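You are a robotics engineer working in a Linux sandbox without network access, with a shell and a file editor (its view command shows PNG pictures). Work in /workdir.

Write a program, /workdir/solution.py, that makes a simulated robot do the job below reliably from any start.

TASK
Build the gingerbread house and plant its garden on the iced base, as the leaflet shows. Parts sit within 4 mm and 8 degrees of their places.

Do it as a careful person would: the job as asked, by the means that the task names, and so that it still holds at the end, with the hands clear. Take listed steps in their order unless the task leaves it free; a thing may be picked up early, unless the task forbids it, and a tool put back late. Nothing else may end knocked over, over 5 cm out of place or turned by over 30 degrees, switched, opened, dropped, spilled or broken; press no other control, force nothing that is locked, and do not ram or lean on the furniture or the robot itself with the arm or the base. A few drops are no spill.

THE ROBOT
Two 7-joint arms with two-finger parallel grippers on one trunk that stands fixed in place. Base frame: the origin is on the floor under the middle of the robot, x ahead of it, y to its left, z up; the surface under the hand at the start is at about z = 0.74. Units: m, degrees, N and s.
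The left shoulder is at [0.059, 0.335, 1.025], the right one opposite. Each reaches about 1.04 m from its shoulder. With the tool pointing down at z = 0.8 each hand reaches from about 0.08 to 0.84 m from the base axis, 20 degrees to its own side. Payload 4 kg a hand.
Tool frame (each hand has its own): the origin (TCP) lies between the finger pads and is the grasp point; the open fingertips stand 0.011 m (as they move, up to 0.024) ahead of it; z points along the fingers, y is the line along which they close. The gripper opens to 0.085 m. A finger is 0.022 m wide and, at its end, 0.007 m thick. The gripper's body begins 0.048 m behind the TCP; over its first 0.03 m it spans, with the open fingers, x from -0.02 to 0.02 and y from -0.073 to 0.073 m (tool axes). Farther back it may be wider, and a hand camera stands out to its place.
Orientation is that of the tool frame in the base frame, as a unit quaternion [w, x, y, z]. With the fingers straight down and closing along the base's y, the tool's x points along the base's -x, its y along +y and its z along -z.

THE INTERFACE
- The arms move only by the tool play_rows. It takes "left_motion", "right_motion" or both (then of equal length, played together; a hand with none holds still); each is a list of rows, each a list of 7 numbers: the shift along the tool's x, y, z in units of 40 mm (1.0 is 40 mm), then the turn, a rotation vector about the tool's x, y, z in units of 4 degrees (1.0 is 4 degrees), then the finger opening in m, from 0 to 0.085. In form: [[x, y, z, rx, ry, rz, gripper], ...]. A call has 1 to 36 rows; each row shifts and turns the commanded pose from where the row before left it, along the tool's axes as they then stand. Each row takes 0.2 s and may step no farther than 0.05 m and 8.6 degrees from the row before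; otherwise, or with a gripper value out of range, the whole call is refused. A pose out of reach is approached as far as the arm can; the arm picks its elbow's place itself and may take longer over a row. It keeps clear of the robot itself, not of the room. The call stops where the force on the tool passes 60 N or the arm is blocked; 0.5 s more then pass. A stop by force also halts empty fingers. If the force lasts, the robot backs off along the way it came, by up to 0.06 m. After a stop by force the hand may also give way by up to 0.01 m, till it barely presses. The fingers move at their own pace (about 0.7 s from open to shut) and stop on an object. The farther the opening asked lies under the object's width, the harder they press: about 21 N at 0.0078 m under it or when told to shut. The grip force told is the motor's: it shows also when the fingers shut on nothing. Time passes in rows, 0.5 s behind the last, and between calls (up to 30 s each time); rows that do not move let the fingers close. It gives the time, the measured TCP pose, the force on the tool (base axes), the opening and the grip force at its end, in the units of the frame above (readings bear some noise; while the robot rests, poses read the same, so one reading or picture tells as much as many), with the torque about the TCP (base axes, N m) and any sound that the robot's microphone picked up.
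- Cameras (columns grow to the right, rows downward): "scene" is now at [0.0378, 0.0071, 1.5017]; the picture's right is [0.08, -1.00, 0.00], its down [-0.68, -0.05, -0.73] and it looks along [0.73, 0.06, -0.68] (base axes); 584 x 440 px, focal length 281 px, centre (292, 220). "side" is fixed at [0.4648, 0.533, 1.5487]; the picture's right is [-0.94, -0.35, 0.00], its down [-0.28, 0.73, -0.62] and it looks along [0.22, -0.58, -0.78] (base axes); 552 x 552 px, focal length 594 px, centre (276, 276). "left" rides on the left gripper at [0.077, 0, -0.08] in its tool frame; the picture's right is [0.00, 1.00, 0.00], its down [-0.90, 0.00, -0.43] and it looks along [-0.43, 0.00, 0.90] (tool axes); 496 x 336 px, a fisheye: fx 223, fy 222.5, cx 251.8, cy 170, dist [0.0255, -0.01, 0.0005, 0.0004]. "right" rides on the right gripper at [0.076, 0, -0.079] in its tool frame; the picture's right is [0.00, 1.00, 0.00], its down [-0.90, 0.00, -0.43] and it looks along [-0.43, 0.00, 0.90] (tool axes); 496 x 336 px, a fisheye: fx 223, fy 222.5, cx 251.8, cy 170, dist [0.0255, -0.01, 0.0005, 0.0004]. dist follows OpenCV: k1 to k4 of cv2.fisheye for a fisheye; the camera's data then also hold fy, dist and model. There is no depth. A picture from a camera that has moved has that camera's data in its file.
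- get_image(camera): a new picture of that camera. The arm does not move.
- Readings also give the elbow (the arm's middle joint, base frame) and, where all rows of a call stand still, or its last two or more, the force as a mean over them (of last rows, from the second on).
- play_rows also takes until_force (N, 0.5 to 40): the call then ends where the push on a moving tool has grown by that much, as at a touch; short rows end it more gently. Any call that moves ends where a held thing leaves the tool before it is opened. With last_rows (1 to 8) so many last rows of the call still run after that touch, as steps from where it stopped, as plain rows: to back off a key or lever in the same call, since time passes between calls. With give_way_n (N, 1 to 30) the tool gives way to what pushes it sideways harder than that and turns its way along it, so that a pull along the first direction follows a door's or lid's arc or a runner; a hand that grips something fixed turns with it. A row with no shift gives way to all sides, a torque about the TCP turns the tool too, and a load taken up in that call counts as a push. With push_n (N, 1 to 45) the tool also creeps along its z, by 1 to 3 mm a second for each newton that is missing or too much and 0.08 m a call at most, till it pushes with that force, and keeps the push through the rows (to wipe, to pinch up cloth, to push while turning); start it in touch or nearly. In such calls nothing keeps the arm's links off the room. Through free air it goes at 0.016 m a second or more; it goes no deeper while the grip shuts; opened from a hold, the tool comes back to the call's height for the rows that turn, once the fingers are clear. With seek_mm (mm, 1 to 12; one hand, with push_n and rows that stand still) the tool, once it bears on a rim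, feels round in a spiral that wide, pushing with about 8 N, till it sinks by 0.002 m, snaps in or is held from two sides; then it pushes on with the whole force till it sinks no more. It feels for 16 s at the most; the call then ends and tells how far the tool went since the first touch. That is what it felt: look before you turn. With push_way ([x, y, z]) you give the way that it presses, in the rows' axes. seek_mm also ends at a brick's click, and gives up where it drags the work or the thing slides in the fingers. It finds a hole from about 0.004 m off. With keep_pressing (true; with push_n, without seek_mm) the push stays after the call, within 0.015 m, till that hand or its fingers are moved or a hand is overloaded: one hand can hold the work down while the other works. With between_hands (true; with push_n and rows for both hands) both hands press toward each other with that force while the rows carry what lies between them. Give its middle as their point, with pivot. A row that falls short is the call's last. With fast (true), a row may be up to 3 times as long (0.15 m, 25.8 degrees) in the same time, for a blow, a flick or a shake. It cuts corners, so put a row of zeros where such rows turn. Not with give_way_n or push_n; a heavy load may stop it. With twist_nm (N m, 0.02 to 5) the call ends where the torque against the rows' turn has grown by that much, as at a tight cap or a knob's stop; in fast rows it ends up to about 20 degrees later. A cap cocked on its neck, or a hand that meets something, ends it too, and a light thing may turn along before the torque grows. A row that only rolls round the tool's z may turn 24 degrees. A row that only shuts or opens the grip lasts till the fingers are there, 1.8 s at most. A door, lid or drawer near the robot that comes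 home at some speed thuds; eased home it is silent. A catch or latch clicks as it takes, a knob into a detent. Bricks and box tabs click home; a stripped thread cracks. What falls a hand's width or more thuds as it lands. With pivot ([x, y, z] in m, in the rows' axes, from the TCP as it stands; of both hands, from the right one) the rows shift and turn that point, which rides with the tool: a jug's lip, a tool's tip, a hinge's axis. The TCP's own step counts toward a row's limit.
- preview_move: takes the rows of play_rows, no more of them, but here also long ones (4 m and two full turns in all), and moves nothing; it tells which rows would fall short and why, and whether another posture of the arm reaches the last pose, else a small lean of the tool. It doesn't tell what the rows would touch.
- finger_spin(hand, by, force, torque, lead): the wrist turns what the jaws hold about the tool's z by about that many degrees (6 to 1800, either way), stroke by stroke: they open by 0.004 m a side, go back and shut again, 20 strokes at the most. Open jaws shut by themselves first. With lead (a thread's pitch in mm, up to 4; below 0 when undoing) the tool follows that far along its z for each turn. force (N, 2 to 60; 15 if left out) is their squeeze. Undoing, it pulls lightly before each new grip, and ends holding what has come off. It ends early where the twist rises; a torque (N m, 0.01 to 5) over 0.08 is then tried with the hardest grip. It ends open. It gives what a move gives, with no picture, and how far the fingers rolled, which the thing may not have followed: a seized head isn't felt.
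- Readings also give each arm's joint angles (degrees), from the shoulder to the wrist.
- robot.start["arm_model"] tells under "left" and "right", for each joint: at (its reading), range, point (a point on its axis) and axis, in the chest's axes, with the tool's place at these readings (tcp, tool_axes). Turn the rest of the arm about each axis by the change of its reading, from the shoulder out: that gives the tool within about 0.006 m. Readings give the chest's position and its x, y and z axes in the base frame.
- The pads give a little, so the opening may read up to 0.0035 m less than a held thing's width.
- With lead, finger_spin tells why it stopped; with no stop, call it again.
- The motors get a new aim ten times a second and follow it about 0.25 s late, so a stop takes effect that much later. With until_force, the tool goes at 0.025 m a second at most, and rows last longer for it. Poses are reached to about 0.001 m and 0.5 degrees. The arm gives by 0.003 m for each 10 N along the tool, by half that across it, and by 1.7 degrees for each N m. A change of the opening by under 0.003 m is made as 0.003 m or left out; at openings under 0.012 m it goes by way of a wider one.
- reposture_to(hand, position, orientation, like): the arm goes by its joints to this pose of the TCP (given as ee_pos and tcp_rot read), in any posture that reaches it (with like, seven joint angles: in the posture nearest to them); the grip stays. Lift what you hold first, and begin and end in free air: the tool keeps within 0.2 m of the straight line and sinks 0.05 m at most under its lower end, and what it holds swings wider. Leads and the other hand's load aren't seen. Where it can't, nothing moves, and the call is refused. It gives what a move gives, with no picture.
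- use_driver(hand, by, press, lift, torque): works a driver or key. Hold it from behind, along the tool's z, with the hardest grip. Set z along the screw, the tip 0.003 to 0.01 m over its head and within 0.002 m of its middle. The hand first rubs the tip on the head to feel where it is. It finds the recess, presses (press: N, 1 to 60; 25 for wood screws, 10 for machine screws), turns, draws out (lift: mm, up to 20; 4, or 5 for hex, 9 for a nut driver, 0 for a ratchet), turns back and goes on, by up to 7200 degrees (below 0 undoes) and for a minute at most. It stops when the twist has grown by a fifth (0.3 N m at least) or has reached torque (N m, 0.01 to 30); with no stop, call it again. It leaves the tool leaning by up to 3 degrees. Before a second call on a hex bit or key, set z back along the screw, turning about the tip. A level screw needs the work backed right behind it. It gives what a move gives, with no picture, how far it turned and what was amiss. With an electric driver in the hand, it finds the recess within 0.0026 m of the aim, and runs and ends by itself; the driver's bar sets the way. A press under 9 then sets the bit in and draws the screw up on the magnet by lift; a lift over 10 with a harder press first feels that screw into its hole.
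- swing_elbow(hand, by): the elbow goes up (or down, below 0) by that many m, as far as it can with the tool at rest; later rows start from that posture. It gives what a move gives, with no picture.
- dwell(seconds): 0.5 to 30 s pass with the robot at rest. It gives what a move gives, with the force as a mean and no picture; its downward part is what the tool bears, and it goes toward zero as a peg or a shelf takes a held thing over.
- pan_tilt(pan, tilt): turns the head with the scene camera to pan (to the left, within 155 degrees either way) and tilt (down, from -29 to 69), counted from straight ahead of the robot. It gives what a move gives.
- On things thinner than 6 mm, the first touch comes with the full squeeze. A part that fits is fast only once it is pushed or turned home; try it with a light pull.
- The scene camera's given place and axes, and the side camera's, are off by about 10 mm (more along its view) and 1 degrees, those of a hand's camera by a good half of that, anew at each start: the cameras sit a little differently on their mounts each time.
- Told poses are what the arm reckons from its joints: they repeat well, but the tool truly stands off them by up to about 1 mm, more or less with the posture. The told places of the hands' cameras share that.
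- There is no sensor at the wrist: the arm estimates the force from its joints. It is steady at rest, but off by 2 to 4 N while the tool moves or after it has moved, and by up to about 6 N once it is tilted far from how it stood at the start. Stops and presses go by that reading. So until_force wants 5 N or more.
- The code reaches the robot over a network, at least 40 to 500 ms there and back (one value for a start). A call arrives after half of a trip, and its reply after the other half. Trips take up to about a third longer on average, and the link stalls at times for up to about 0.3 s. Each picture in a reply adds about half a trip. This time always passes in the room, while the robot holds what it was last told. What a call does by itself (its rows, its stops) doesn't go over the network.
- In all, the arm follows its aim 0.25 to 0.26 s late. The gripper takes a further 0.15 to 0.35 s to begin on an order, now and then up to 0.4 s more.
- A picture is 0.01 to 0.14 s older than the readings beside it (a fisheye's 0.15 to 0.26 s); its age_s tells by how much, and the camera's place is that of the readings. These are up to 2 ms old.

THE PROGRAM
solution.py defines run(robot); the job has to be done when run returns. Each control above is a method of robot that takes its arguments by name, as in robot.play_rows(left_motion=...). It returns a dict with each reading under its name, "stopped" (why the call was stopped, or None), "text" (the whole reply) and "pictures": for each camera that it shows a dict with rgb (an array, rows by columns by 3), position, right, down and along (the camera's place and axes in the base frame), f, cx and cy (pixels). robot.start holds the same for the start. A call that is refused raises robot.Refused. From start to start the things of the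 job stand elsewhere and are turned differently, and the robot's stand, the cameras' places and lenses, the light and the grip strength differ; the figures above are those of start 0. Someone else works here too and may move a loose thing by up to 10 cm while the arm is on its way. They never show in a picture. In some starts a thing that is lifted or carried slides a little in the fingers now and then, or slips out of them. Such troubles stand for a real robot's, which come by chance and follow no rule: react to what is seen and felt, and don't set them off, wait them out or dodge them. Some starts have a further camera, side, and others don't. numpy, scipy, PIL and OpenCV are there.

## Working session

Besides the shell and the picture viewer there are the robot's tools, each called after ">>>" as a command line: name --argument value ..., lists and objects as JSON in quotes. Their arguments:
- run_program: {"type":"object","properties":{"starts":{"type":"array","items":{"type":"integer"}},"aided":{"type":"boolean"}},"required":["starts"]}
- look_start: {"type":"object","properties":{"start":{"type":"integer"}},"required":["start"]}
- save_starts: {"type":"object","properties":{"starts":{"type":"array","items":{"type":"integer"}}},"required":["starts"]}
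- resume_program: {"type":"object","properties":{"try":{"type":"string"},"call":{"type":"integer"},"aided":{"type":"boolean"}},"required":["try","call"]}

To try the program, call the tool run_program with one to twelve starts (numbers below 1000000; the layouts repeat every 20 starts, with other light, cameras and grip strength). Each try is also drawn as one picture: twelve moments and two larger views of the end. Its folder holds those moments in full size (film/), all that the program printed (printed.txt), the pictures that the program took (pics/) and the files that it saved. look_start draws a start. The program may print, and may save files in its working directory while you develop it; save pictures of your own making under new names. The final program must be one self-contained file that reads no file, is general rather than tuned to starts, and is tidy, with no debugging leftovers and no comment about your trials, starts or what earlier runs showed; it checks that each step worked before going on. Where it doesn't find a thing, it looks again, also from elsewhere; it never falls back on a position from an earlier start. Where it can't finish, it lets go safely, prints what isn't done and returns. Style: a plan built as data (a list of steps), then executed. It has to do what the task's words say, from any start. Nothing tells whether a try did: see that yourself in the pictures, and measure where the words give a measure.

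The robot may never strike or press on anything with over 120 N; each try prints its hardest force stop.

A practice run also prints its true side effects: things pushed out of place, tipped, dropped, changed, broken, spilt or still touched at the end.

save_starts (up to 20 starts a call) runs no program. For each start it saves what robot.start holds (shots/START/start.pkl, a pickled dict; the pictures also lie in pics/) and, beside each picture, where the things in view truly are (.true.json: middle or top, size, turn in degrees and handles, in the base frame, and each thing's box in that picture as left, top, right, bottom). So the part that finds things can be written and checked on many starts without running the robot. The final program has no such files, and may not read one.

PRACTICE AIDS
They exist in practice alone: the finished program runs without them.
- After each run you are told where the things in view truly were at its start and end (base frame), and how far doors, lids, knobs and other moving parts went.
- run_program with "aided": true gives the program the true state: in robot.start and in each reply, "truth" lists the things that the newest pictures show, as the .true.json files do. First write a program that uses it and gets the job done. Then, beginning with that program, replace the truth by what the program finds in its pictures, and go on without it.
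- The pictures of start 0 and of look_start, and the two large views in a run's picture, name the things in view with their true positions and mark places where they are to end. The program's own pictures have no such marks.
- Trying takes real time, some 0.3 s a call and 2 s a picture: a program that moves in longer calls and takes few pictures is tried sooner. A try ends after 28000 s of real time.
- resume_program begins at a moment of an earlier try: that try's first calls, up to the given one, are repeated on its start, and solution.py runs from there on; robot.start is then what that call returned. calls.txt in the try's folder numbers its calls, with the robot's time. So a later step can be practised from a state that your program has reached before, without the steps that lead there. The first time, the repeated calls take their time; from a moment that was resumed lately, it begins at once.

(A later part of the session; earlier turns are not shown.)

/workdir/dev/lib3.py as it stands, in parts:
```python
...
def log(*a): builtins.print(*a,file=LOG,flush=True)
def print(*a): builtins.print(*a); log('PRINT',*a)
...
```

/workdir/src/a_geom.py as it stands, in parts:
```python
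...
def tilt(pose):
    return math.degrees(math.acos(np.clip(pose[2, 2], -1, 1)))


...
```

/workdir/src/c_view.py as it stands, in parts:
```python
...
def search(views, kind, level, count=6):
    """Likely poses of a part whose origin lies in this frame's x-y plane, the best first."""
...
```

```bash
cd /workdir && cat src/d_arm.py; cat dev/lib3.py; cat dev/inj5.py; cat dev/lg.sh; ls; ls runs 2>/dev/null | tail -5
```

```text
# ---------------------------------------------------------------- one arm

LOOK_HEIGHT = 0.125  # of the TCP over the base, at which empty fingers clear the finished house
CAMERA_BODY = np.array(list(itertools.product((25, 100), (-25, 25), (-65, -110)))) * MM  # in the tool's frame


def finger_bodies(width):
    """Convex bodies, in the tool's frame, that enclose the fingers at this opening."""
    gap, tip = width / MM / 2, 24 - 13 * (width / 0.085) ** 2.3
    sections = [[(gap - 0.5, tip), (gap + 8, tip), (gap + 8, tip - 40), (gap - 0.5, tip - 40)],
                [(gap + 4, tip - 18), (gap + 14, tip - 22), (gap + 24, tip - 44), (gap, tip - 44)],
                [(gap + 3, tip - 42), (gap + 26, tip - 42), (70, -66), (70, -75), (14, -75), (14, -56)]]
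    bodies = [[(x, side * y, z) for y, z in section for x in (-half, half)]
              for section, half in zip(sections, (11, 12, 19)) for side in (-1, 1)]
    palm = [(x, y, z) for x in (-25, 25) for y in (-40, 40) for z in (-52, -75)]
    return [np.array(corners) * MM for corners in [*bodies, palm]]


class Arm:
    WRIST = 0.31    # from the TCP back to the wrist
    REACH = 0.72    # from the shoulder to the wrist, with a little to spare
    WIDE = 0.085
    ELBOW_UP = [-35, 24, -45, 92, 17, 71, 167]  # the joint angles from which the whole board is in reach

    def __init__(self, robot, name):
        self.robot, self.name = robot, name
        self.side = 1 if name == "left" else -1
        self.shoulder = np.array([0.059, 0.335 * self.side, 1.025])
        self.home = shift(0.48, 0.36 * self.side, 1.0) @ DOWN
        self.mount = np.eye(4)  # how the hand camera sits off its told place
        self.white = np.zeros(2)  # the hand camera's colour cast
        self.base = None  # the iced base's pose, as this arm measures it
        self.holding = None  # the grasp with which a part is held
        self.taken_at = None  # the tool's pose when it was taken
        self.read(robot.start)
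        self.aim = self.tool
        self.opening = min(self.width, self.WIDE)

    def read(self, reply):
        w, x, y, z = reply[f"{self.name}_tcp_rot"]
        self.tool = shift(*reply[f"{self.name}_ee_pos"])
        self.tool[:3, :3] = Rotation.from_quat([x, y, z, w]).as_matrix()
        self.width = reply[f"{self.name}_grip_width"]
        self.squeeze = reply[f"{self.name}_grip_force"]
        self.stopped = reply["stopped"]
        if self.holding and (self.squeeze < 0.7 or "left the tool" in (self.stopped or "")):
            self.holding, self.aim = None, self.tool
            raise Dropped("the part slipped out of the fingers")

    def play(self, rows, **options):
        self.read(self.robot.play_rows(**{f"{self.name}_motion": rows}, **options))

    def rest(self):
        self.read(self.robot.dwell(seconds=0.5))

    def look(self):
        self.rest()
        view = View(self.robot.get_image(camera=self.name)["pictures"][self.name])
        view.pose, view.white = view.told @ self.mount, self.white
        view.hide([carry(self.tool, body) for body in finger_bodies(self.width)])
        return view

    def attitude(self, pose):
        """The hand's lean from straight down, and its heading within the wrist's range of roll."""
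        axis = np.cross(pose[:3, 2], UP)
        size = np.linalg.norm(axis)
        lean = axis * math.degrees(math.atan2(size, -pose[2, 2])) / max(size, 1e-9)
        yaw = heading(turn(*-lean) @ pose @ DOWN)
        return np.r_[lean[:2], self.side * ((self.side * yaw + 30) % 360 - 30)]

    def line(self, start, end, step):
        """Poses from start to end, rolling the way round that the wrist allows."""
        first = self.attitude(start)
        change, way = self.attitude(end) - first, end[:3, 3] - start[:3, 3]
        count = max(1, math.ceil(max(np.linalg.norm(way) / step, np.linalg.norm(change) / 7.5)))
        poses = []
        for t in np.arange(1, count + 1) / count:
            lean_x, lean_y, yaw = first + t * change
            poses.append(shift(*(start[:3, 3] + t * way)) @ turn(lean_x, lean_y) @ turn(z=yaw) @ DOWN)
        return poses

    def near(self, pose):
        miss = untwist(between(pose, self.tool))
        return np.linalg.norm(miss[:3]) < 5 and np.linalg.norm(miss[3:]) < 2

    def move(self, *stations, step=0.04, **options):
        """Goes straight through the stations; tells whether the last one was reached."""
        poses = [self.aim]
        for station in stations:
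            poses += self.line(poses[-1], station, step)
        for first in range(0, len(poses) - 1, 36):
            leg = poses[first:first + 37]
            self.play([[*map(float, untwist(between(a, b)) / [40, 40, 40, 4, 4, 4]), self.opening]
                       for a, b in zip(leg, leg[1:])], **options)
            if not self.stopped and not self.near(leg[-1]):
                self.rest()  # the arm lags behind its aim
            if self.stopped or not self.near(leg[-1]):
                self.aim = self.tool
                return False
        self.aim = poses[-1]
        return True

    def settle(self, pose):
        """Goes to a pose nearby and takes out what is left of the error."""
        for _ in range(4):
            if not np.allclose(self.aim, pose):
                self.move(pose, step=0.01)
            self.rest()
            miss = (self.tool - pose)[:3, 3]
            if np.linalg.norm(miss * [1, 1, 0.5]) < 0.35 * MM:
                break
            self.aim = shift(*(0.7 * miss)) @ self.aim

    def lower(self, pose, step=0.005, force=6):
        """Goes slowly to the pose and stops at a touch; tells how high above it the tool ends."""
        self.move(pose, step=step, until_force=force)
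        self.rest()
        return (self.tool - pose)[2, 3]

    def travel(self, pose, height, via=None):
        """Goes up to the height, across to above the pose (or above via), and down to the pose."""
        def above(station):
            lifted = raised(station, max(0.0, height - station[2, 3]))
            out = lifted[:3, 3] - self.WRIST * lifted[:3, 2] - self.shoulder
            span = math.sqrt(max(self.REACH ** 2 - out[2] ** 2, 0.1))
            return shift(*(out[:2] * min(0.0, span / np.hypot(*out[:2]) - 1))) @ lifted

        if not self.move(above(self.aim), above(pose if via is None else via), pose):
            if self.stopped or not self.move(pose):
                raise Trouble(f"the {self.name} arm did not get to {pose[:3, 3].round(3)}")

    def bring(self, pose, via=None):
        """Carries the held part to the pose, lower if the way does not lead over the house."""
        way = carry(np.linalg.inv(self.base), np.linspace(self.aim[:3, 3], pose[:3, 3]))
        over_house = np.all(np.abs(way[:, :2]) < HOUSE_SIZE / 2, 1).any()
        self.travel(pose, self.base[2, 3] + (self.holding.carry - (0 if over_house else 55)) * MM, via)

    def lean_into_reach(self, pose, pivot, axis=None):
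        """Leans the pose about a level axis through the pivot, no more than the reach asks."""
        if axis is None:
            axis = np.cross(UP, pivot - self.shoulder)
        for degrees in sorted(np.arange(-30, 30.5, 0.5), key=abs):
            leant = swung(pose, pivot, degrees * axis / np.linalg.norm(axis))
            if np.linalg.norm(leant[:3, 3] - self.WRIST * leant[:3, 2] - self.shoulder) < self.REACH:
                return leant
        raise Trouble(f"{pivot.round(3)} is out of the {self.name} arm's reach")

    def fingers(self, opening):
        self.opening = float(opening)
        self.play([[0, 0, 0, 0, 0, 0, self.opening]])

    def grip(self, grasp):
        """Closes on a part, and tells whether it is held.

        The fingers stop a little short of a thin plate now and then, so they try from several openings.
        """
        for attempt in range(14):
            if attempt or grasp.thin:
                self.fingers((grasp.width + (4, 6.4, 10.4, 4.4, 5.2, 7.3, 3.2)[attempt % 7]) * MM)
            self.fingers(grasp.ask * MM)
            self.rest()
            if self.squeeze > 2:
                if abs(self.width / MM - grasp.width) < 3:
                    self.holding, self.taken_at = grasp, self.aim
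                break
        return self.holding is not None

    def let_go(self, grasp, gaps=(4, 14)):
        """Opens the fingers, a little at first, and draws them clear of the part."""
        self.holding = None
        for gap in gaps:
            self.fingers((grasp.width + gap) * MM)
        self.move(grasp.withdrawn(self.aim, 0.055), step=0.015)

    def put_back(self):
        """Sets the held part down where it was taken from."""
        grasp = self.holding
        above = grasp.withdrawn(self.taken_at, 0.03)
        self.bring(above)
        self.settle(above)
        self.lower(self.taken_at, step=0.0015)
        self.let_go(grasp)

    def park(self):
        if not np.allclose(self.aim, self.home):
            self.travel(self.home, 0.95)

    def raise_elbow(self):
        self.park()
        self.read(self.robot.reposture_to(hand=self.name, position=self.home[:3, 3].tolist(),
                                          orientation=[0, 0, 1, 0], like=self.ELBOW_UP))
        if self.stopped:
            raise Trouble(f"the {self.name} arm was stopped: {self.stopped}")

    def clearance(self, tool, parts):
        """How near the hand would come to these parts on its way straight down to the pose."""
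        edges = np.concatenate([carry(part.pose, np.linspace(piece.corners, np.roll(piece.corners, k, 0), 12))
                                for part in parts for piece in part.kind.shape for k in (1, 2)], 1)
        bodies = [carry(tool, body) for body in [*finger_bodies(self.opening), CAMERA_BODY]]
        return min(Piece("black", np.r_[body, body + UP] / MM).gap(edges).min() for body in bodies)

    def over_base(self, pose, margin=0.0):
        return bool(np.all(np.abs(between(self.base, pose)[:2, 3]) < BASE_SIZE / 2 + margin))

    def viewpoint(self, target, distance, yaw=0.0, lean=(0.0, 0.0)):
        """A pose from which the hand camera sees the target clear of the fingers."""
        pose = (shift(*target) @ turn(lean[0] * self.side, lean[1]) @ turn(z=yaw * self.side) @ DOWN
                @ shift(0.17 * distance - 0.077, 0, 0.08 - distance))
        return self.lean_into_reach(pose, target)


# ======== dev hooks
import builtins,pickle,sys,time,traceback
LOG=open('log.txt','w'); SHOTS=[]; STATE=dict(t=0,truth=None,step='',n=0)
np.set_printoptions(precision=1,suppress=True,linewidth=200,floatmode='fixed')
def log(*a): builtins.print(*a,file=LOG,flush=True)
def print(*a): builtins.print(*a); log('PRINT',*a)
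def _things():
    t=STATE['truth']; return (t['things'] if isinstance(t,dict) else t) or []
CZ=dict(wall=25,gable=44.25,roof=11.5,stick=0,tree=16,lollipop=16,toadstool=7)
def terr(kind,pose):
    c=carry(pose,np.array([0,0,CZ[kind.name]*MM])); L=[x for x in _things() if kind.name in x['name']]
    if not L: return ''
    x=min(L,key=lambda x:np.linalg.norm(x['centre']-c)); return 'err%s tilt%s'%(pose[:3,:3].T@(c-x['centre'])*1000,x.get('tilt',''))
class Rec:
    def __init__(s,r): s.r=r; s.start=r.start; s.Refused=r.Refused
    def __getattr__(s,n):
        def call(**k):
            r=getattr(s.r,n)(**k); STATE['n']+=1; STATE['t']=r.get('time',0)
            if n=='get_image':
                STATE['truth']=r.get('truth'); c=k['camera']; p=dict(r['pictures'][c]); p['png']=cv2.imencode('.png',p.pop('rgb'))[1]
                p.update(cam=c,truth=r.get('truth'),step=STATE['step'],n=STATE['n']); SHOTS.append(p)
            if n=='play_rows' and r['stopped']:
                h='left' if 'left_motion' in k else 'right'; log('      stop',h,r['stopped'][:70],np.round(r[h+'_ft_force'],1))
            return r
        return call
_look=Arm.look
def look(s):
    v=_look(s); SHOTS[-1].update(tool=s.tool,w=s.width,mount=s.mount,white=s.white,base=s.base,who=sys._getframe(1).f_code.co_name); v.idx=len(SHOTS)-1; return v
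Arm.look=look
_fit=fit; FITS=[]
def fit(views,kind,guess,*a,**k):
    f=_fit(views,kind,guess,*a,**k); who=sys._getframe(1).f_code.co_name
    if who in ('best_fit','<listcomp>','fit_toppled'): return f
    if who in ('fit_level','fit_askew'): FITS.append(f)
    else: log('    fit',who,kind.name,[v.idx for v in views],f.change,'%.2f/%d'%(f.share,f.points),terr(kind,f.pose))
    return f
_bf=best_fit
def best_fit(views,kind,guess,*a):
    f=_bf(views,kind,guess,*a); who=sys._getframe(1).f_code.co_name
    if who in ('fit_level','fit_askew'): FITS.append(f)
    else: log('    fit',who,kind.name,[v.idx for v in views],untwist(between(guess,f.pose)),'%.2f/%d'%(f.share,f.points),terr(kind,f.pose))
    return f
_fp=find_parts
def find_parts(views,kind,*a,**k):
    FITS.clear(); P=_fp(views,kind,*a,**k); log('    parts',kind.name,[v.idx for v in views],[tuple((p.pose[:3,3]*1000).round(1).tolist())+(round(heading(p.pose),1),) for p in P],'shares',sorted([round(float(f.share),2) for f in FITS])[::-1][:6]); return P
_es=end_shift
def end_shift(v,kind,pose,o):
    r=_es(v,kind,pose,o); log('    end_shift',v.idx,'%.1f'%r,terr(kind,pose)); return r
def wrap(cls,name,show):
    f=getattr(cls,name)
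    def g(s,*a,**k):
        r=f(s,*a,**k); log('   ',name,'#%d'%STATE['n'],show(s,r,*a,**k)); return r
    setattr(cls,name,g)
wrap(Arm,'lower',lambda s,r,pose,*a,**k:'%s %s sq %.1f'%((s.tool-pose)[:3,3]*1000,bool(s.stopped),s.squeeze))
wrap(Arm,'grip',lambda s,r,g:'%s w %.1f sq %.1f'%(r,s.width*1000,s.squeeze))
def _step(name,action):
    def f(job,*a):
        STATE['step']=name; log('==',name,'#%d t=%.0f'%(STATE['n'],STATE['t']))
        try: action(job,*a)
        except Exception: log(traceback.format_exc()); raise
        if 'measure' in name:
            arm=job.use(a[0]); log('   mount',untwist(arm.mount),'base',untwist(shift(-.653,.01,-.764)@arm.base).round(2).tolist(),arm.white.round(2).tolist())
    return f
PLAN=[(n,_step(n,a),*d) for n,a,*d in PLAN]
_run=run
def run(robot):
    try: _run(Rec(robot))
    except Exception: log(traceback.format_exc()); raise
    finally:
        log('end t=%.0f calls %d shots %d'%(STATE['t'],STATE['n'],len(SHOTS)))
        for i in range(0,len(SHOTS),80): pickle.dump(SHOTS[i:i+80],open('shots%d.pkl'%(i//80),'wb'))


# ======== injection: the fingers open somewhere on the way with a roof; then look round and go on by the truth
import os
_rng=np.random.default_rng(int.from_bytes(os.urandom(4),'little')); _play=Arm.play; _D=dict(armed=False,n={})
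_seat=Job.seat
def seat(s,arm,kind,place,wary):
    k=_D['n'].get(STATE['step'],0)
    if kind.name in DROP_KINDS and k<DROPS: _D['n'][STATE['step']]=k+1; _D['armed']=True; _D['row']=int(_rng.integers(*((6,18) if kind.name=='lollipop' else (5,11))))
    try: return _seat(s,arm,kind,place,wary)
    finally: _D['armed']=False
Job.seat=seat
def play(s,rows,**k):
    if _D['armed'] and s.holding:
        r=_D['row']; _D['row']-=len(rows)
        if r<len(rows):
            _D['armed']=False; rows=[list(x) for x in rows[:r+3]]
            for x in rows[r:]: x[6]=s.opening+0.012
            try: _play(s,rows+[[0]*6+[s.opening+0.012]]*2,**k)
            finally: log('    INJECT drop near',(between(s.base,s.tool)[:3,3]*1000).round(0))
            s.holding=None; s.aim=s.tool; raise Dropped('x')
    return _play(s,rows,**k)
Arm.play=play
DROP_KINDS=('tree','lollipop','toadstool'); DROPS=1
def lenient(a):
    def f(job,*d):
        try: a(job,*d)
        except Trouble as e: print('FAILED',STATE['step'],e); job.give_up()
    return f
PLAN=[(p[0],lenient(p[1]),*p[2:]) for p in PLAN]
wrap(Arm,'clearance',lambda s,r,*a:'%.0f'%(r*1000))
def tinfo(p):
    return '%s %s'%(p.middle*1000, ('yaw %.0f tilt %.0f'%p.kind.toppled.lie(p.pose)[1:]) if p.kind.toppled else '')+terr(p.kind,p.pose)
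wrap(Job,'make_ready',lambda s,r,arm,p:r)
_find=Job.find
def find(s,*a):
    P=_find(s,*a)
    if sys._getframe(1).f_code.co_name=='take' and any(p.lying for p in P) or not P: log('    found',*[tinfo(p)+' %.2f'%p.share for p in P])
    return P
Job.find=find
#!/bin/bash
# compact log of the garden steps
sed -n "/== ${2:-first tree}/,/== ${3:-check the whole}/p" /workdir/runs/$1/log.txt | grep -v -E 'tilt0$|False sq 0.[0-9]$|    parts|fit measure_placed|  stop ' | sed -E 's/\[[0-9, ]+\] //; s/#[0-9]+ //; s/ +/ /g; s/\[ /[/g' | awk '/clearance/{c=c" "$2;next}{if(c){print " clear"c;c=""};print}' | cut -c1-140
dev
pics
runs
shots
solution.py
src
start0
truth_all.txt
v
047_start905
048_start906
048_start907
048_start908
048_start909
```

```bash
cd /workdir && dev/lg.sh 048_start907 "right lollipop"; echo ------; dev/lg.sh 048_start906 "third tree"
```

```text
== right lollipop t=0
 grip True w 19.6 sq 5.6
 INJECT drop near [-85.0 -236.0 121.0]
PRINT The lollipop slipped out of the fingers; looking for it.
 fit reach_round lollipop [1.2 5.0 -0.2 0.0 -0.0 -0.0] 0.20/44 err[1.2 42.8 8.4] tilt83
 fit reach_round lollipop [0.1 4.2 -0.2 0.0 -0.0 -0.0] 0.23/43 err[2.0 42.0 7.9] tilt83
 fit reach_round lollipop [0.0 3.9 -0.1 -0.0 -0.0 -0.0] 0.16/43 err[2.0 41.6 7.5] tilt83
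 fit reach_round lollipop [-0.0 4.5 -0.2 -0.0 -0.0 -0.0] 0.21/43 err[1.9 42.5 8.3] tilt83
 fit reach_round lollipop [-0.2 4.5 -0.2 0.0 -0.0 -0.0] 0.20/44 err[1.9 42.0 7.9] tilt83
 fit reach_round lollipop [-0.2 4.2 -0.2 -0.0 -0.0 -0.0] 0.21/43 err[2.1 42.2 8.3] tilt83
 fit reach_round lollipop [-0.4 4.1 -0.1 0.0 -0.0 -0.0] 0.20/44 err[1.7 41.8 7.7] tilt83
 fit reach_round lollipop [-0.0 3.8 -0.1 -0.0 -0.0 -0.0] 0.19/43 err[2.2 41.1 7.4] tilt83
Traceback (most recent call last):
 File "solution.py", line 1290, in f
 try: action(job,*a)
 ~~~~~~^^^^^^^^
 File "solution.py", line 1154, in set_part
 raise Trouble(f"the {kind.name} could not be set in its place")
<run_path>.Trouble: the lollipop could not be set in its place

PRINT FAILED right lollipop the lollipop could not be set in its place
== left lollipop t=1785
 grip True w 19.6 sq 5.8
 INJECT drop near [-81.0 71.0 120.0]
PRINT The lollipop slipped out of the fingers; looking for it.
Traceback (most recent call last):
 File "solution.py", line 1290, in f
 try: action(job,*a)
 ~~~~~~^^^^^^^^
 File "solution.py", line 1154, in set_part
 raise Trouble(f"the {kind.name} could not be set in its place")
<run_path>.Trouble: the lollipop could not be set in its place

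PRINT FAILED left lollipop the lollipop could not be set in its place
== left toadstool t=2015
 grip True w 20.7 sq 6.2
 INJECT drop near [-42.0 166.0 120.0]
PRINT The toadstool slipped out of the fingers; looking for it.
 found [623.3 131.8 758.0] yaw 139 tilt 90err[-1.0 0.6 -2.2] tilt74 0.84
 clear 9 9 21 21 21
 make_ready False
 found [631.5 139.2 757.8] yaw 121 tilt 87err[-0.3 0.8 -1.9] tilt74 0.86
 clear 6 13 23 27 13
 grip True w 21.3 sq 6.1
 lower [-1.0 -0.5 0.6] False sq 6.0
 make_ready False
 found [667.4 207.9 758.1] yaw 87 tilt 89err[-0.9 -0.1 -1.3] tilt74 0.86
 make_ready True
 fit reach_round toadstool [0.1 0.1 0.6 -3.0 0.0 -0.0] 0.55/80 err[1.8 -0.1 -0.9] tilt74
 fit reach_round toadstool [-0.1 -0.0 0.5 -3.0 0.1 -0.0] 0.61/205 err[1.6 -0.2 -1.0] tilt74
 grip True w 21.6 sq 6.6
 fit measure_hold toadstool [0.2 -0.1 0.8 -0.0 0.3 -0.0] 0.65/26 err[0.3 0.4 0.1] tilt2
 lower [0.4 1.4 2.7] False sq 6.4
== right toadstool t=0
 grip True w 20.7 sq 6.4
 INJECT drop near [-70.0 -91.0 121.0]
PRINT The toadstool slipped out of the fingers; looking for it.
 fit reach_round toadstool [1.3 -3.8 -0.4 -0.0 0.0 -0.0] 0.54/48 err[0.5 -2.0 5.6] tilt36
 fit reach_round toadstool [1.2 -3.4 -0.4 -0.0 0.0 -0.0] 0.52/48 err[0.3 -1.3 5.0] tilt36
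 fit reach_round toadstool [1.4 -3.1 -0.4 -0.0 -0.0 -0.0] 0.50/48 err[0.6 -0.7 4.3] tilt36
 fit reach_round toadstool [0.9 -2.7 -0.3 -0.0 0.0 -0.0] 0.52/48 err[0.2 -0.1 3.6] tilt36
 fit reach_round toadstool [0.4 -0.0 -0.8 0.0 -0.0 -0.0] 0.54/108 err[-0.2 2.5 3.2] tilt36
 grip True w 21.6 sq 5.8
 fit measure_hold toadstool [-0.2 -0.3 -3.6 -0.1 0.2 0.0] 0.43/28 err[3.2 -0.5 -0.9] tilt36
 lower [-0.1 0.1 0.3] False sq 5.7
== check the whole t=0
------
== third tree t=0
 grip True w 22.0 sq 8.8
 INJECT drop near [-43.0 9.0 176.0]
PRINT The tree slipped out of the fingers; looking for it.
 found [572.8 2.0 772.6] yaw -73 tilt 101err[-1.0 -0.3 -1.9] tilt103 0.85
 clear -15 -15 -6 -6 -6
Traceback (most recent call last):
 File "solution.py", line 1290, in f
 try: action(job,*a)
 ~~~~~~^^^^^^^^
 File "solution.py", line 1143, in set_part
 if not self.take(arm, part, heading(place) if arm.over_base(part.pose) else facing):
 ~~~~~~~~~^^^^^^^^^^^^^^^^^^^^^^^^^^^^^^^^^^^^^^^^^^^^^^^^^^^^^^^^^^^^^^^^^^^
 File "solution.py", line 1027, in take
 if (not part.lying or self.make_ready(arm, part)) and self.reach_round(arm, part, facing, views):
 ~~~~~~~~~~~~~~~^^^^^^^^^^^
 File "solution.py", line 1283, in g
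 r=f(s,*a,**k); log(' ',name,'#%d'%STATE['n'],show(s,r,*a,**k)); return r
 File "solution.py", line 1042, in make_ready
 self.lay_out(arm, part, bench)
 ~~~~~~~~~~~~^^^^^^^^^^^^^^^^^^
 File "solution.py", line 1060, in lay_out
 raise Trouble(f"the {part.kind.name} lies too near to the other parts to be taken")
<run_path>.Trouble: the tree lies too near to the other parts to be taken

PRINT FAILED third tree the tree lies too near to the other parts to be taken
== right lollipop t=1152
 grip True w 19.8 sq 8.1
 INJECT drop near [-84.0 -194.0 120.0]
PRINT The lollipop slipped out of the fingers; looking for it.
 found
 found
 found
 found
Traceback (most recent call last):
 File "solution.py", line 1290, in f
 try: action(job,*a)
 ~~~~~~^^^^^^^^
 File "solution.py", line 1141, in set_part
 part, arm = self.choose(hand, kind), self.use(hand)
 ~~~~~~~~~~~^^^^^^^^^^^^
 File "solution.py", line 965, in choose
 raise Trouble(f"no {kind.name} is to be found within the {hand} arm's reach")
<run_path>.Trouble: no lollipop is to be found within the right arm's reach

PRINT FAILED right lollipop no lollipop is to be found within the right arm's reach
== left lollipop t=1311
 found
 found
 found
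 found
 grip True w 19.4 sq 9.2
 INJECT drop near [-81.0 58.0 121.0]
PRINT The lollipop slipped out of the fingers; looking for it.
 found
 found
 found
 found
 found
 found
 found
 found
Traceback (most recent call last):
 File "solution.py", line 1290, in f
 try: action(job,*a)
 ~~~~~~^^^^^^^^
 File "solution.py", line 1154, in set_part
 raise Trouble(f"the {kind.name} could not be set in its place")
<run_path>.Trouble: the lollipop could not be set in its place

PRINT FAILED left lollipop the lollipop could not be set in its place
== left toadstool t=1682
 grip True w 20.9 sq 8.7
 INJECT drop near [-51.0 203.0 120.0]
PRINT The toadstool slipped out of the fingers; looking for it.
 found [605.7 159.4 758.2] yaw -133 tilt 91err[-1.3 0.4 -1.3] tilt74 0.82
 clear 27 27 36 36 27
 grip True w 20.9 sq 8.6
 lower [0.2 0.3 -0.0] False sq 8.6
 make_ready False
 found [668.9 208.9 759.0] yaw 87 tilt 88err[-1.5 -0.5 -1.2] tilt74 0.82
 make_ready True
 fit reach_round toadstool [0.1 0.2 0.1 -2.1 0.0 0.0] 0.57/80 err[1.4 -0.2 -1.2] tilt74
 fit reach_round toadstool [-0.0 0.0 0.2 -2.2 0.1 0.0] 0.62/207 err[1.3 -0.4 -1.1] tilt74
 grip True w 20.9 sq 11.8
 fit measure_hold toadstool [0.3 -0.1 0.2 -0.0 0.6 0.0] 0.81/27 err[0.5 0.7 0.0] tilt2
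 lower [0.5 1.5 7.3] False sq 11.0
== right toadstool t=0
 grip True w 20.9 sq 8.9
 INJECT drop near [-71.0 -90.0 121.0]
PRINT The toadstool slipped out of the fingers; looking for it.
 fit reach_round toadstool [-3.7 -0.6 -0.4 0.0 0.0 0.0] 0.48/54 err[1.3 0.5 2.8] tilt36
 fit reach_round toadstool [1.5 -0.1 -0.2 0.0 -0.0 0.0] 0.20/54 err[-0.3 4.1 5.0] tilt36
 fit reach_round toadstool [1.2 -4.1 -0.5 -0.0 -0.0 0.0] 0.47/55 err[-0.1 0.3 3.9] tilt36
 fit reach_round toadstool [1.0 -2.6 -0.5 -0.0 0.0 0.0] 0.37/54 err[-0.5 1.5 4.7] tilt36
 fit reach_round toadstool [0.4 0.2 -0.5 0.0 -0.0 -0.0] 0.46/118 err[-1.1 4.4 4.7] tilt36
 grip True w 20.9 sq 11.7
 fit measure_hold toadstool [-0.3 -0.2 -5.7 -0.1 0.3 -0.0] 0.48/27 err[3.8 0.5 -1.4] tilt36
 lower [-0.9 0.2 1.9] False sq 11.4
== check the whole t=0
```

```bash
cd /workdir && cat dev/u0.py; ls runs/048_start907
```

```text
import sys,pickle,glob,time
sys.path.insert(0,'/workdir/dev')
for f in sorted(glob.glob('/workdir/src/[a-e]_*.py')): exec(compile(open(f).read(),f,'exec'))
from view import grid,save,up
np.set_printoptions(precision=1,suppress=True,linewidth=200,floatmode='fixed')
def load(run):
    S=[]
    for f in sorted(glob.glob(f'/workdir/runs/{run}/shots?.pkl')): S+=pickle.load(open(f,'rb'))
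    return S
def vw(s):
    v=View(dict(s,rgb=cv2.imdecode(s['png'],1)))
    if 'tool' in s:
        v.pose=v.told@s['mount']; v.white=s['white']; v.hide([carry(s['tool'],c) for c in finger_bodies(s['w'])])
    return v
STEP={p[0]:p for p in PLAN}
def draw(v,kind,pose,others=(),k=3,half=None):
    im=up((255*(v.rgb/255*(0.55+0.45*v.open[...,None]))**0.75).astype(np.uint8),k); allp=[v.project(pose[:3,3])[None]]
    for pts,ways,px,ok in find_edges(v,kind,pose,others,1.5):
        m=v.project(carry(pose,pts)); allp.append(m)
        for a,b,o in zip(m,px,ok):
            good=o and np.linalg.norm(a-b)<1.6
            cv2.circle(im,tuple(((a+.5)*k).astype(int).tolist()),1,(0,255,255) if good else (255,0,255),-1)
    P=np.concatenate(allp); c=(P.min(0)+P.max(0))/2*k; hx,hy=half or (150,200)
    return cv2.getRectSubPix(im,(2*hx,2*hy),tuple(c.tolist()))
calls.txt
film
film.png
log.txt
pics
printed.txt
shots0.pkl
shots1.pkl
shots2.pkl
shots3.pkl
solution.py
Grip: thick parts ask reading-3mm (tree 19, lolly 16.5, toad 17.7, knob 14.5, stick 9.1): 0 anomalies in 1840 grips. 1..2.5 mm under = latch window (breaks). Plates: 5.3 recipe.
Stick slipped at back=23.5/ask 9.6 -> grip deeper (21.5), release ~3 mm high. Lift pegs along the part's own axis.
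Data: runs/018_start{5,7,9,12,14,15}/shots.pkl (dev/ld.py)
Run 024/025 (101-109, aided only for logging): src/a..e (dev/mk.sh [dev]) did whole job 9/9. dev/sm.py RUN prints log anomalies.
Run 028 (114-121 natural, aided for logging) 8/8. Run 029 (dev/inj2.py, roof drops injected): level carry -> 15/15 recovered. mk.sh dev EXTRA appends a file.
```

```bash
cd /workdir && sed -n '/== left lollipop/,/== left toadstool/p' runs/048_start907/log.txt | cut -c1-170 | head -50; cat runs/048_start907/printed.txt | tail -20; grep -n "== " runs/048_start907/log.txt
```

```text
== left lollipop #1215 t=1785
    parts lollipop [209, 210] [(567.7, 202.4, 763.4, -0.0)] shares [1.0, 1.0]
    lower #1227 [-0.1 -0.3  0.3] False sq 0.0
    fit reach_round lollipop [211] [ 0.1 -0.2 -0.1  0.0  0.0  0.0] 0.93/45 err[-0.3 -0.8 -0.7] tilt0
    fit reach_round lollipop [209, 210, 211] [ 0.0  0.2 -0.3 -0.0  0.0  0.0] 0.96/110 err[-0.3 -0.5 -0.8] tilt0
    grip #1239 True w 19.6 sq 5.8
    INJECT drop near [-81.0  71.0 120.0]
PRINT The lollipop slipped out of the fingers; looking for it.
    fit measure_placed lollipop [212, 213] [ 0.0  0.0  0.0  0.0  0.0 -0.0] 0.00/61 err[-21.1 -57.4   7.5] tilt83
    fit measure_placed lollipop [212, 213, 214, 215, 216] [ 0.0  0.0  0.0  0.0  0.0 -0.0] 0.00/132 err[-21.1 -57.4   7.5] tilt83
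    parts lollipop [212, 213, 214, 215, 216] [] shares [0.27, 0.0]
    parts lollipop [217, 218, 219, 220] [(608.9, 74.8, 763.4, -0.0)] shares [0.59, 0.38]
    parts lollipop [217, 218, 219, 220] [(610.2, 36.4, 759.8, 56.8)] shares []
    parts lollipop [221, 222] [(598.1, 69.4, 763.2, -0.0)] shares [0.57, 0.0]
      stop left stopped in row 8 (left hand): the force on the tool changed by as much [-0.4  1.0  0.0]
    lower #1287 [ 0.1 -0.1 28.6] False sq 0.1
    parts lollipop [223, 224] [(596.8, 68.6, 763.2, -0.0)] shares [0.56, 0.54]
      stop left stopped in row 8 (left hand): the force on the tool changed by as much [-0.7 -0.7  0.4]
    lower #1304 [-0.5  0.4 29.2] False sq 0.0
    parts lollipop [225, 226] [(596.3, 68.8, 762.9, -0.0)] shares [0.56, 0.54]
      stop left stopped in row 8 (left hand): the force on the tool changed by as much [-1.6 -1.0 -1.3]
    lower #1321 [-0.2  0.2 28.4] False sq 0.1
    parts lollipop [227, 228] [(596.9, 68.5, 762.5, -0.0)] shares [0.56, 0.25]
      stop left stopped in row 8 (left hand): the force on the tool changed by as much [0.1 0.4 0.4]
    lower #1332 [ 0.7 -0.0 29.2] False sq 0.1
    parts lollipop [229, 230] [(597.0, 68.4, 762.2, -0.0)] shares [0.56, 0.22]
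      stop left stopped in row 7 (left hand): the force on the tool changed by as much [-0.1 -1.7 -0.3]
    lower #1349 [-0.2 -0.2 29.9] False sq 0.0
    parts lollipop [231, 232] [(597.5, 68.5, 761.8, -0.0)] shares [0.56, 0.48]
      stop left stopped in row 7 (left hand): the force on the tool changed by as much [-0.6 -1.3 -0.5]
    lower #1366 [ 0.2 -0.5 30.4] False sq 0.0
    parts lollipop [233, 234] [(597.9, 68.6, 761.4, -0.0)] shares [0.58, 0.52]
      stop left stopped in row 8 (left hand): the force on the tool changed by as much [ 0.2  0.1 -0.4]
    lower #1381 [-0.0 -0.4 30.4] False sq 0.0
    parts lollipop [235, 236] [(597.9, 68.3, 761.1, -0.0)] shares [0.56, 0.14]
      stop left stopped in row 8 (left hand): the force on the tool changed by as much [ 0.9 -1.0  0.9]
    lower #1398 [ 0.5 -0.8 31.3] False sq 0.0
Traceback (most recent call last):
  File "solution.py", line 1290, in f
    try: action(job,*a)
         ~~~~~~^^^^^^^^
  File "solution.py", line 1154, in set_part
    raise Trouble(f"the {kind.name} could not be set in its place")
<run_path>.Trouble: the lollipop could not be set in its place

PRINT FAILED left lollipop the lollipop could not be set in its place
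== left toadstool #1402 t=2015
The stick slipped out of the fingers; looking for it.
The tree slipped out of the fingers; looking for it.
The tree slipped out of the fingers; looking for it.
The tree slipped out of the fingers; looking for it.
The tree slipped out of the fingers; looking for it.
The lollipop slipped out of the fingers; looking for it.
FAILED right lollipop the lollipop could not be set in its place
The lollipop slipped out of the fingers; looking for it.
FAILED left lollipop the lollipop could not be set in its place
The toadstool slipped out of the fingers; looking for it.
The toadstool slipped out of the fingers; looking for it.
FAILED check the whole not seen in place: gable, roof, stick
The house is built and the garden planted.
1:== bring the arms into their working posture #0 t=0
2:== find the iced base #4 t=7
3:== measure the base with the right hand #7 t=0
5:== find the parts on the right #40 t=0
13:== measure the base with the left hand #53 t=0
15:== find the parts on the left #87 t=0
24:== left wall #100 t=0
33:== right wall #151 t=0
42:== back gable #199 t=0
51:== front gable #261 t=0
60:== left roof #308 t=0
73:== right roof #385 t=0
82:== peppermint stick on the ridge #427 t=0
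102:== first tree #533 t=0
166:== second tree #758 t=0
203:== third tree #887 t=0
242:== right lollipop #1035 t=0
286:== left lollipop #1215 t=1785
332:== left toadstool #1402 t=2015
379:== right toadstool #1551 t=0
408:== check the whole #1705 t=0
431:== take the hands away #1732 t=2620
```

View /workdir/runs/048_start907/film.png

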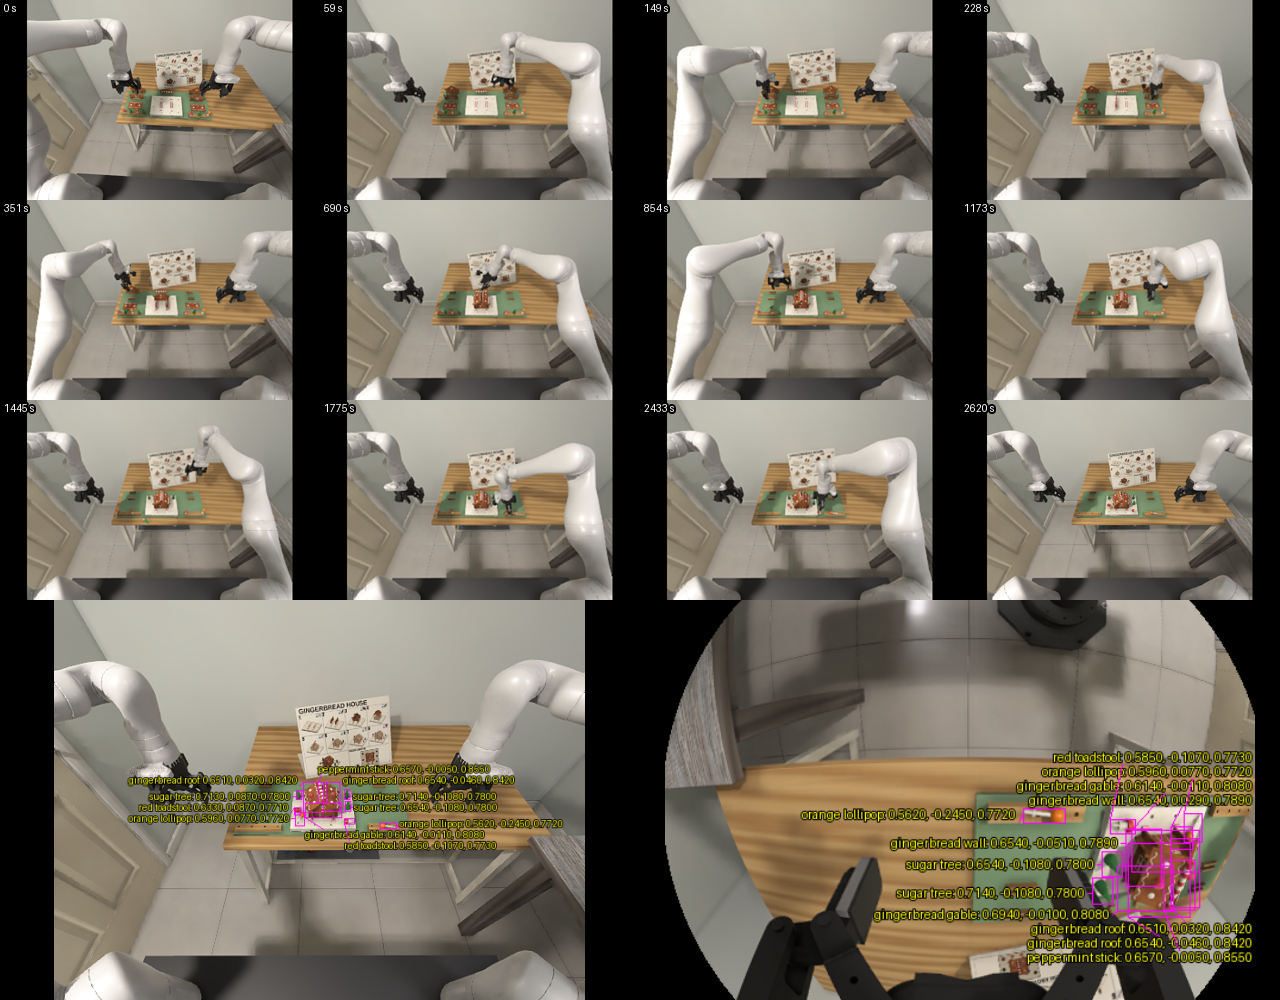

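```bash
cd /workdir && cat > dev/z1.py <<'E'
import re,glob,collections,numpy as np
D=collections.defaultdict(list)
for f in sorted(glob.glob('runs/0[2-4]*/log.txt')):
    if int(f[5:8])<24: continue
    for l in open(f):
        m=re.match(r'\s+fit (\w+) (\w+) \[([\d, ]+)\] \[(.*?)\] ([\d.]+)/(\d+) ?(.*)',l)
        if m and m[1]=='measure_placed' and m[2] in('tree','lollipop','toadstool'):
            t=re.search(r'tilt(\d+)',m[7]); t=int(t[1]) if t else -1
            n=len(m[3].split(','))
            D[m[2],n,'up' if 0<=t<8 else 'na' if t<0 else 'tilt'].append((float(m[5]),int(m[6]),f[5:18],t,m[4]))
for k in sorted(D):
    s=np.array([x[0] for x in D[k]]); print(k,len(s),np.percentile(s,[0,5,25,50,100]).round(2))
    if k[2]=='tilt':
        for x in D[k]:
            if x[0]>0.4: print('    ',x)
    elif k[2]=='up':
        for x in sorted(D[k])[:3]: print('    ',x)
E
python3 dev/z1.py; sed -n '/== right toadstool/,/== check the whole/p' runs/048_start907/log.txt | cut -c1-170
```

```text
('lollipop', 2, 'tilt') 6 [0.   0.   0.   0.   0.09]
('lollipop', 2, 'up') 28 [0.   0.   0.88 0.9  1.  ]
     (0.0, 59, '047_start905/', 0, ' 0.0  0.0  0.0  0.0  0.0 -0.0')
     (0.0, 60, '048_start909/', 0, '0.0 0.0 0.0 0.0 0.0 0.0')
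     (0.0, 63, '048_start906/', 0, '0.0 0.0 0.0 0.0 0.0 0.0')
('lollipop', 3, 'up') 4 [0.85 0.85 0.87 0.89 0.92]
     (0.85, 62, '047_start905/', 0, '-0.6 -0.6  2.1  0.1  0.0  0.0')
     (0.88, 72, '048_start909/', 0, ' 0.4 -0.3  1.2  0.0 -0.0 -0.0')
     (0.9, 69, '047_start905/', 0, '-0.5  0.2  1.4 -0.0  0.1 -0.0')
('lollipop', 5, 'tilt') 6 [0.   0.   0.   0.   0.27]
('lollipop', 5, 'up') 4 [0. 0. 0. 0. 0.]
     (0.0, 129, '047_start905/', 0, ' 0.0  0.0  0.0  0.0  0.0 -0.0')
     (0.0, 131, '048_start909/', 0, '0.0 0.0 0.0 0.0 0.0 0.0')
     (0.0, 136, '048_start906/', 0, '0.0 0.0 0.0 0.0 0.0 0.0')
('lollipop', 6, 'up') 20 [0.87 0.87 0.92 0.93 0.99]
     (0.87, 131, '028_start121/', 0, ' 0.6  1.1  0.3  0.2 -0.2  0.0')
     (0.87, 132, '028_start115/', 0, ' 0.2 -1.2  2.5 -0.0  0.2  0.0')
     (0.88, 130, '028_start115/', 0, '-0.2 -0.4  2.7  0.1 -0.1 -0.0')
('toadstool', 2, 'tilt') 10 [0.   0.   0.   0.   0.52]
     (0.52, 63, '048_start906/', 74, ' 2.3  1.7 -3.4 -0.1 -0.4 -0.0')
     (0.49, 59, '048_start907/', 75, ' 0.7 -1.0 -2.5 -0.3 -0.3 -0.0')
('toadstool', 2, 'up') 30 [0.   0.38 0.89 0.92 0.95]
     (0.0, 63, '048_start909/', 0, '0.0 0.0 0.0 0.0 0.0 0.0')
     (0.0, 65, '048_start908/', 0, '0.0 0.0 0.0 0.0 0.0 0.0')
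     (0.85, 59, '048_start907/', 0, '-0.3  0.1 -0.5  0.1 -0.3  0.0')
('toadstool', 3, 'tilt') 3 [0.7  0.7  0.71 0.72 0.89]
     (0.7, 77, '048_start906/', 74, ' 3.6  1.1 -5.0  0.1 -0.4 -0.0')
     (0.89, 55, '048_start906/', 74, ' 4.2  1.1 -4.9  0.2 -0.6  0.0')
     (0.72, 74, '048_start907/', 75, ' 2.7 -0.7 -5.2 -0.2 -0.3 -0.0')
('toadstool', 3, 'up') 8 [0.84 0.85 0.86 0.92 0.96]
     (0.84, 75, '047_start905/', 0, '-0.5 -0.6  0.6 -0.2  0.3  0.0')
     (0.86, 74, '048_start908/', 0, '-0.5 -0.4  0.6  0.1  0.2 -0.0')
     (0.86, 77, '048_start909/', 0, ' 0.8  0.5  0.4  0.0 -0.2 -0.0')
('toadstool', 5, 'tilt') 9 [0.   0.   0.   0.   0.63]
     (0.63, 133, '048_start907/', 75, ' 2.6 -1.0 -4.8  0.1 -0.4 -0.0')
('toadstool', 5, 'up') 2 [0. 0. 0. 0. 0.]
     (0.0, 140, '048_start909/', 0, '0.0 0.0 0.0 0.0 0.0 0.0')
     (0.0, 142, '048_start908/', 0, '0.0 0.0 0.0 0.0 0.0 0.0')
('toadstool', 6, 'up') 20 [0.8  0.84 0.86 0.88 0.92]
     (0.8, 127, '028_start121/', 0, '-0.3  1.2 -0.3  1.0  0.2  0.0')
     (0.84, 117, '028_start115/', 0, ' 1.5 -0.2  0.9  0.8 -0.8  0.0')
     (0.84, 134, '028_start115/', 0, '-0.1 -0.1  1.7  0.2 -0.3 -0.0')
('tree', 2, 'tilt') 7 [0. 0. 0. 0. 0.]
('tree', 2, 'up') 56 [0.   0.   0.96 0.98 1.  ]
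     (0.0, 62, '048_start907/', 0, '0.0 0.0 0.0 0.0 0.0 0.0')
     (0.0, 63, '047_start905/', 0, ' 0.0  0.0  0.0  0.0  0.0 -0.0')
     (0.0, 63, '048_start907/', 0, '0.0 0.0 0.0 0.0 0.0 0.0')
('tree', 3, 'up') 14 [0.59 0.77 0.88 0.93 1.  ]
     (0.59, 58, '048_start907/', 0, '-0.6 -1.0  0.4 -0.7  0.3 -0.0')
     (0.86, 58, '047_start905/', 0, '-0.4 -1.3  1.0 -0.9 -0.2  0.0')
     (0.87, 61, '048_start908/', 0, '-0.4 -0.5  1.3 -0.8 -0.2  0.0')
('tree', 5, 'tilt') 7 [0. 0. 0. 0. 0.]
('tree', 5, 'up') 9 [0. 0. 0. 0. 0.]
     (0.0, 126, '048_start908/', 0, '0.0 0.0 0.0 0.0 0.0 0.0')
     (0.0, 132, '047_start905/', 0, ' 0.0  0.0  0.0  0.0  0.0 -0.0')
     (0.0, 133, '048_start907/', 0, '0.0 0.0 0.0 0.0 0.0 0.0')
('tree', 6, 'up') 30 [0.77 0.81 0.85 0.88 0.97]
     (0.77, 123, '028_start115/', 0, ' 0.2  0.5  2.1 -0.2 -1.7  0.0')
     (0.8, 120, '028_start116/', 0, ' 0.2  1.6  0.9 -1.2 -1.1  0.0')
     (0.83, 132, '028_start121/', 0, '-0.8 -1.1  0.3 -0.1 -0.8 -0.0')
== right toadstool #1551 t=0
    parts toadstool [262, 263] [(569.3, -191.7, 764.7, -0.0)] shares [0.89, 0.89]
    lower #1570 [0.8 0.4 0.2] False sq 0.0
    fit reach_round toadstool [264] [-0.1  0.3 -0.0  0.0 -0.0  0.0] 0.83/48 err[ 1.2 -1.5  0.7] tilt0
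    fit reach_round toadstool [262, 263, 264] [-0.1  0.1  0.1  0.0  0.0  0.0] 0.87/114 err[ 1.3 -1.7  0.8] tilt0
    grip #1582 True w 20.7 sq 6.4
    INJECT drop near [-70.0 -91.0 121.0]
PRINT The toadstool slipped out of the fingers; looking for it.
    fit measure_placed toadstool [265, 266] [0.0 0.0 0.0 0.0 0.0 0.0] 0.00/61 err[ 39.1 -12.2   6.9] tilt36
    fit measure_placed toadstool [265, 266, 267, 268, 269] [0.0 0.0 0.0 0.0 0.0 0.0] 0.00/136 err[ 39.1 -12.2   6.9] tilt36
    parts toadstool [265, 266, 267, 268, 269] [(572.5, -136.1, 762.8, 90.0)] shares [0.88, 0.7, 0.24, 0.0, 0.0, 0.0]
    parts toadstool [270, 271] [(571.3, -138.3, 764.1, -0.0)] shares [0.7, 0.68]
    lower #1620 [ 0.1 -0.0  0.1] False sq 0.1
    fit reach_round toadstool [272] [ 1.3 -3.8 -0.4 -0.0  0.0 -0.0] 0.54/48 err[ 0.5 -2.0  5.6] tilt36
    parts toadstool [273, 274] [(571.1, -137.9, 763.3, -0.0)] shares [0.73, 0.72]
    lower #1633 [-0.1 -0.2  0.3] False sq 0.1
    fit reach_round toadstool [275] [ 1.2 -3.4 -0.4 -0.0  0.0 -0.0] 0.52/48 err[ 0.3 -1.3  5.0] tilt36
    parts toadstool [276, 277] [(571.3, -137.6, 762.6, -0.0)] shares [0.78, 0.73]
    lower #1646 [-0.3 -0.1  0.6] False sq 0.1
    fit reach_round toadstool [278] [ 1.4 -3.1 -0.4 -0.0 -0.0 -0.0] 0.50/48 err[ 0.6 -0.7  4.3] tilt36
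    parts toadstool [279, 280] [(571.3, -137.4, 761.9, -0.0)] shares [0.68, 0.67]
    lower #1659 [-0.1 -0.1 -0.0] False sq 0.1
    fit reach_round toadstool [281] [ 0.9 -2.7 -0.3 -0.0  0.0 -0.0] 0.52/48 err[ 0.2 -0.1  3.6] tilt36
    fit reach_round toadstool [279, 280, 281] [ 0.4 -0.0 -0.8  0.0 -0.0 -0.0] 0.54/108 err[-0.2  2.5  3.2] tilt36
    grip #1671 True w 21.6 sq 5.8
    fit measure_hold toadstool [282] [-0.2 -0.3 -3.6 -0.1  0.2  0.0] 0.43/28 err[ 3.2 -0.5 -0.9] tilt36
    lower #1685 [-0.1  0.1  0.3] False sq 5.7
    fit measure_placed toadstool [283, 284] [ 0.7 -1.0 -2.5 -0.3 -0.3 -0.0] 0.49/59 err[ 6.7 -0.2 -3.7] tilt75
    fit measure_placed toadstool [283, 284, 285, 286, 287] [ 2.6 -1.0 -4.8  0.1 -0.4 -0.0] 0.63/133 err[ 8.6 -0.3 -5.9] tilt75
== check the whole #1705 t=0
```

```bash
cd /workdir && cat > dev/z2.py <<'E'
import re,glob,collections,numpy as np
D=collections.defaultdict(list); Z=collections.defaultdict(list); R=collections.defaultdict(list)
for f in sorted(glob.glob('runs/0[2-4]*/log.txt')):
    if int(f[5:8])<28: continue
    dropped=False
    for l in open(f):
        if l.startswith('=='): dropped=False
        if 'slipped' in l or 'INJECT' in l: dropped=True
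        m=re.match(r'\s+parts (\w+) \[([\d, ]+)\] \[(.*)\] shares \[(.*)\]',l)
        if m and not dropped:
            n=m[3].count('('); sh=[float(x) for x in m[4].split(',') if x.strip()]
            nv=len(m[2].split(','))
            if n: D[m[1],nv].append((sh[min(n,len(sh))-1] if nv>2 else sh[0],f[5:18]))
        m=re.match(r'\s+fit (\w+) (\w+) \[([\d, ]+)\] \[(.*?)\] ([\d.]+)/(\d+) ?(.*)',l)
        if m and m[1]=='measure_placed' and not dropped and float(m[5])>0.5 and 'tilt7' not in l:
            Z[m[2],len(m[3].split(','))].append([float(x) for x in m[4].split()]+[float(m[5])])
        if m and m[1] in('reach_round','measure_hold') and not dropped and len(m[3].split(','))==1: R[m[1],m[2]].append(float(m[5]))
for k in sorted(D):
    s=np.array([x[0] for x in D[k]]); print(k,len(s),np.percentile(s,[0,5,25,50,100]).round(2))
np.set_printoptions(precision=2,suppress=True,linewidth=200)
for k in sorted(Z):
    z=np.array(Z[k]); print(k,len(z),z.min(0),z.max(0))
for k in sorted(R): print(k,len(R[k]),np.percentile(R[k],[0,5,25,50,100]).round(2))
E
python3 dev/z2.py
```

```text
Traceback (most recent call last):
  File "/workdir/dev/z2.py", line 13, in <module>
    if n: D[m[1],nv].append((sh[min(n,len(sh))-1] if nv>2 else sh[0],f[5:18]))
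                             ~~^^^^^^^^^^^^^^^^^^
IndexError: list index out of range
```

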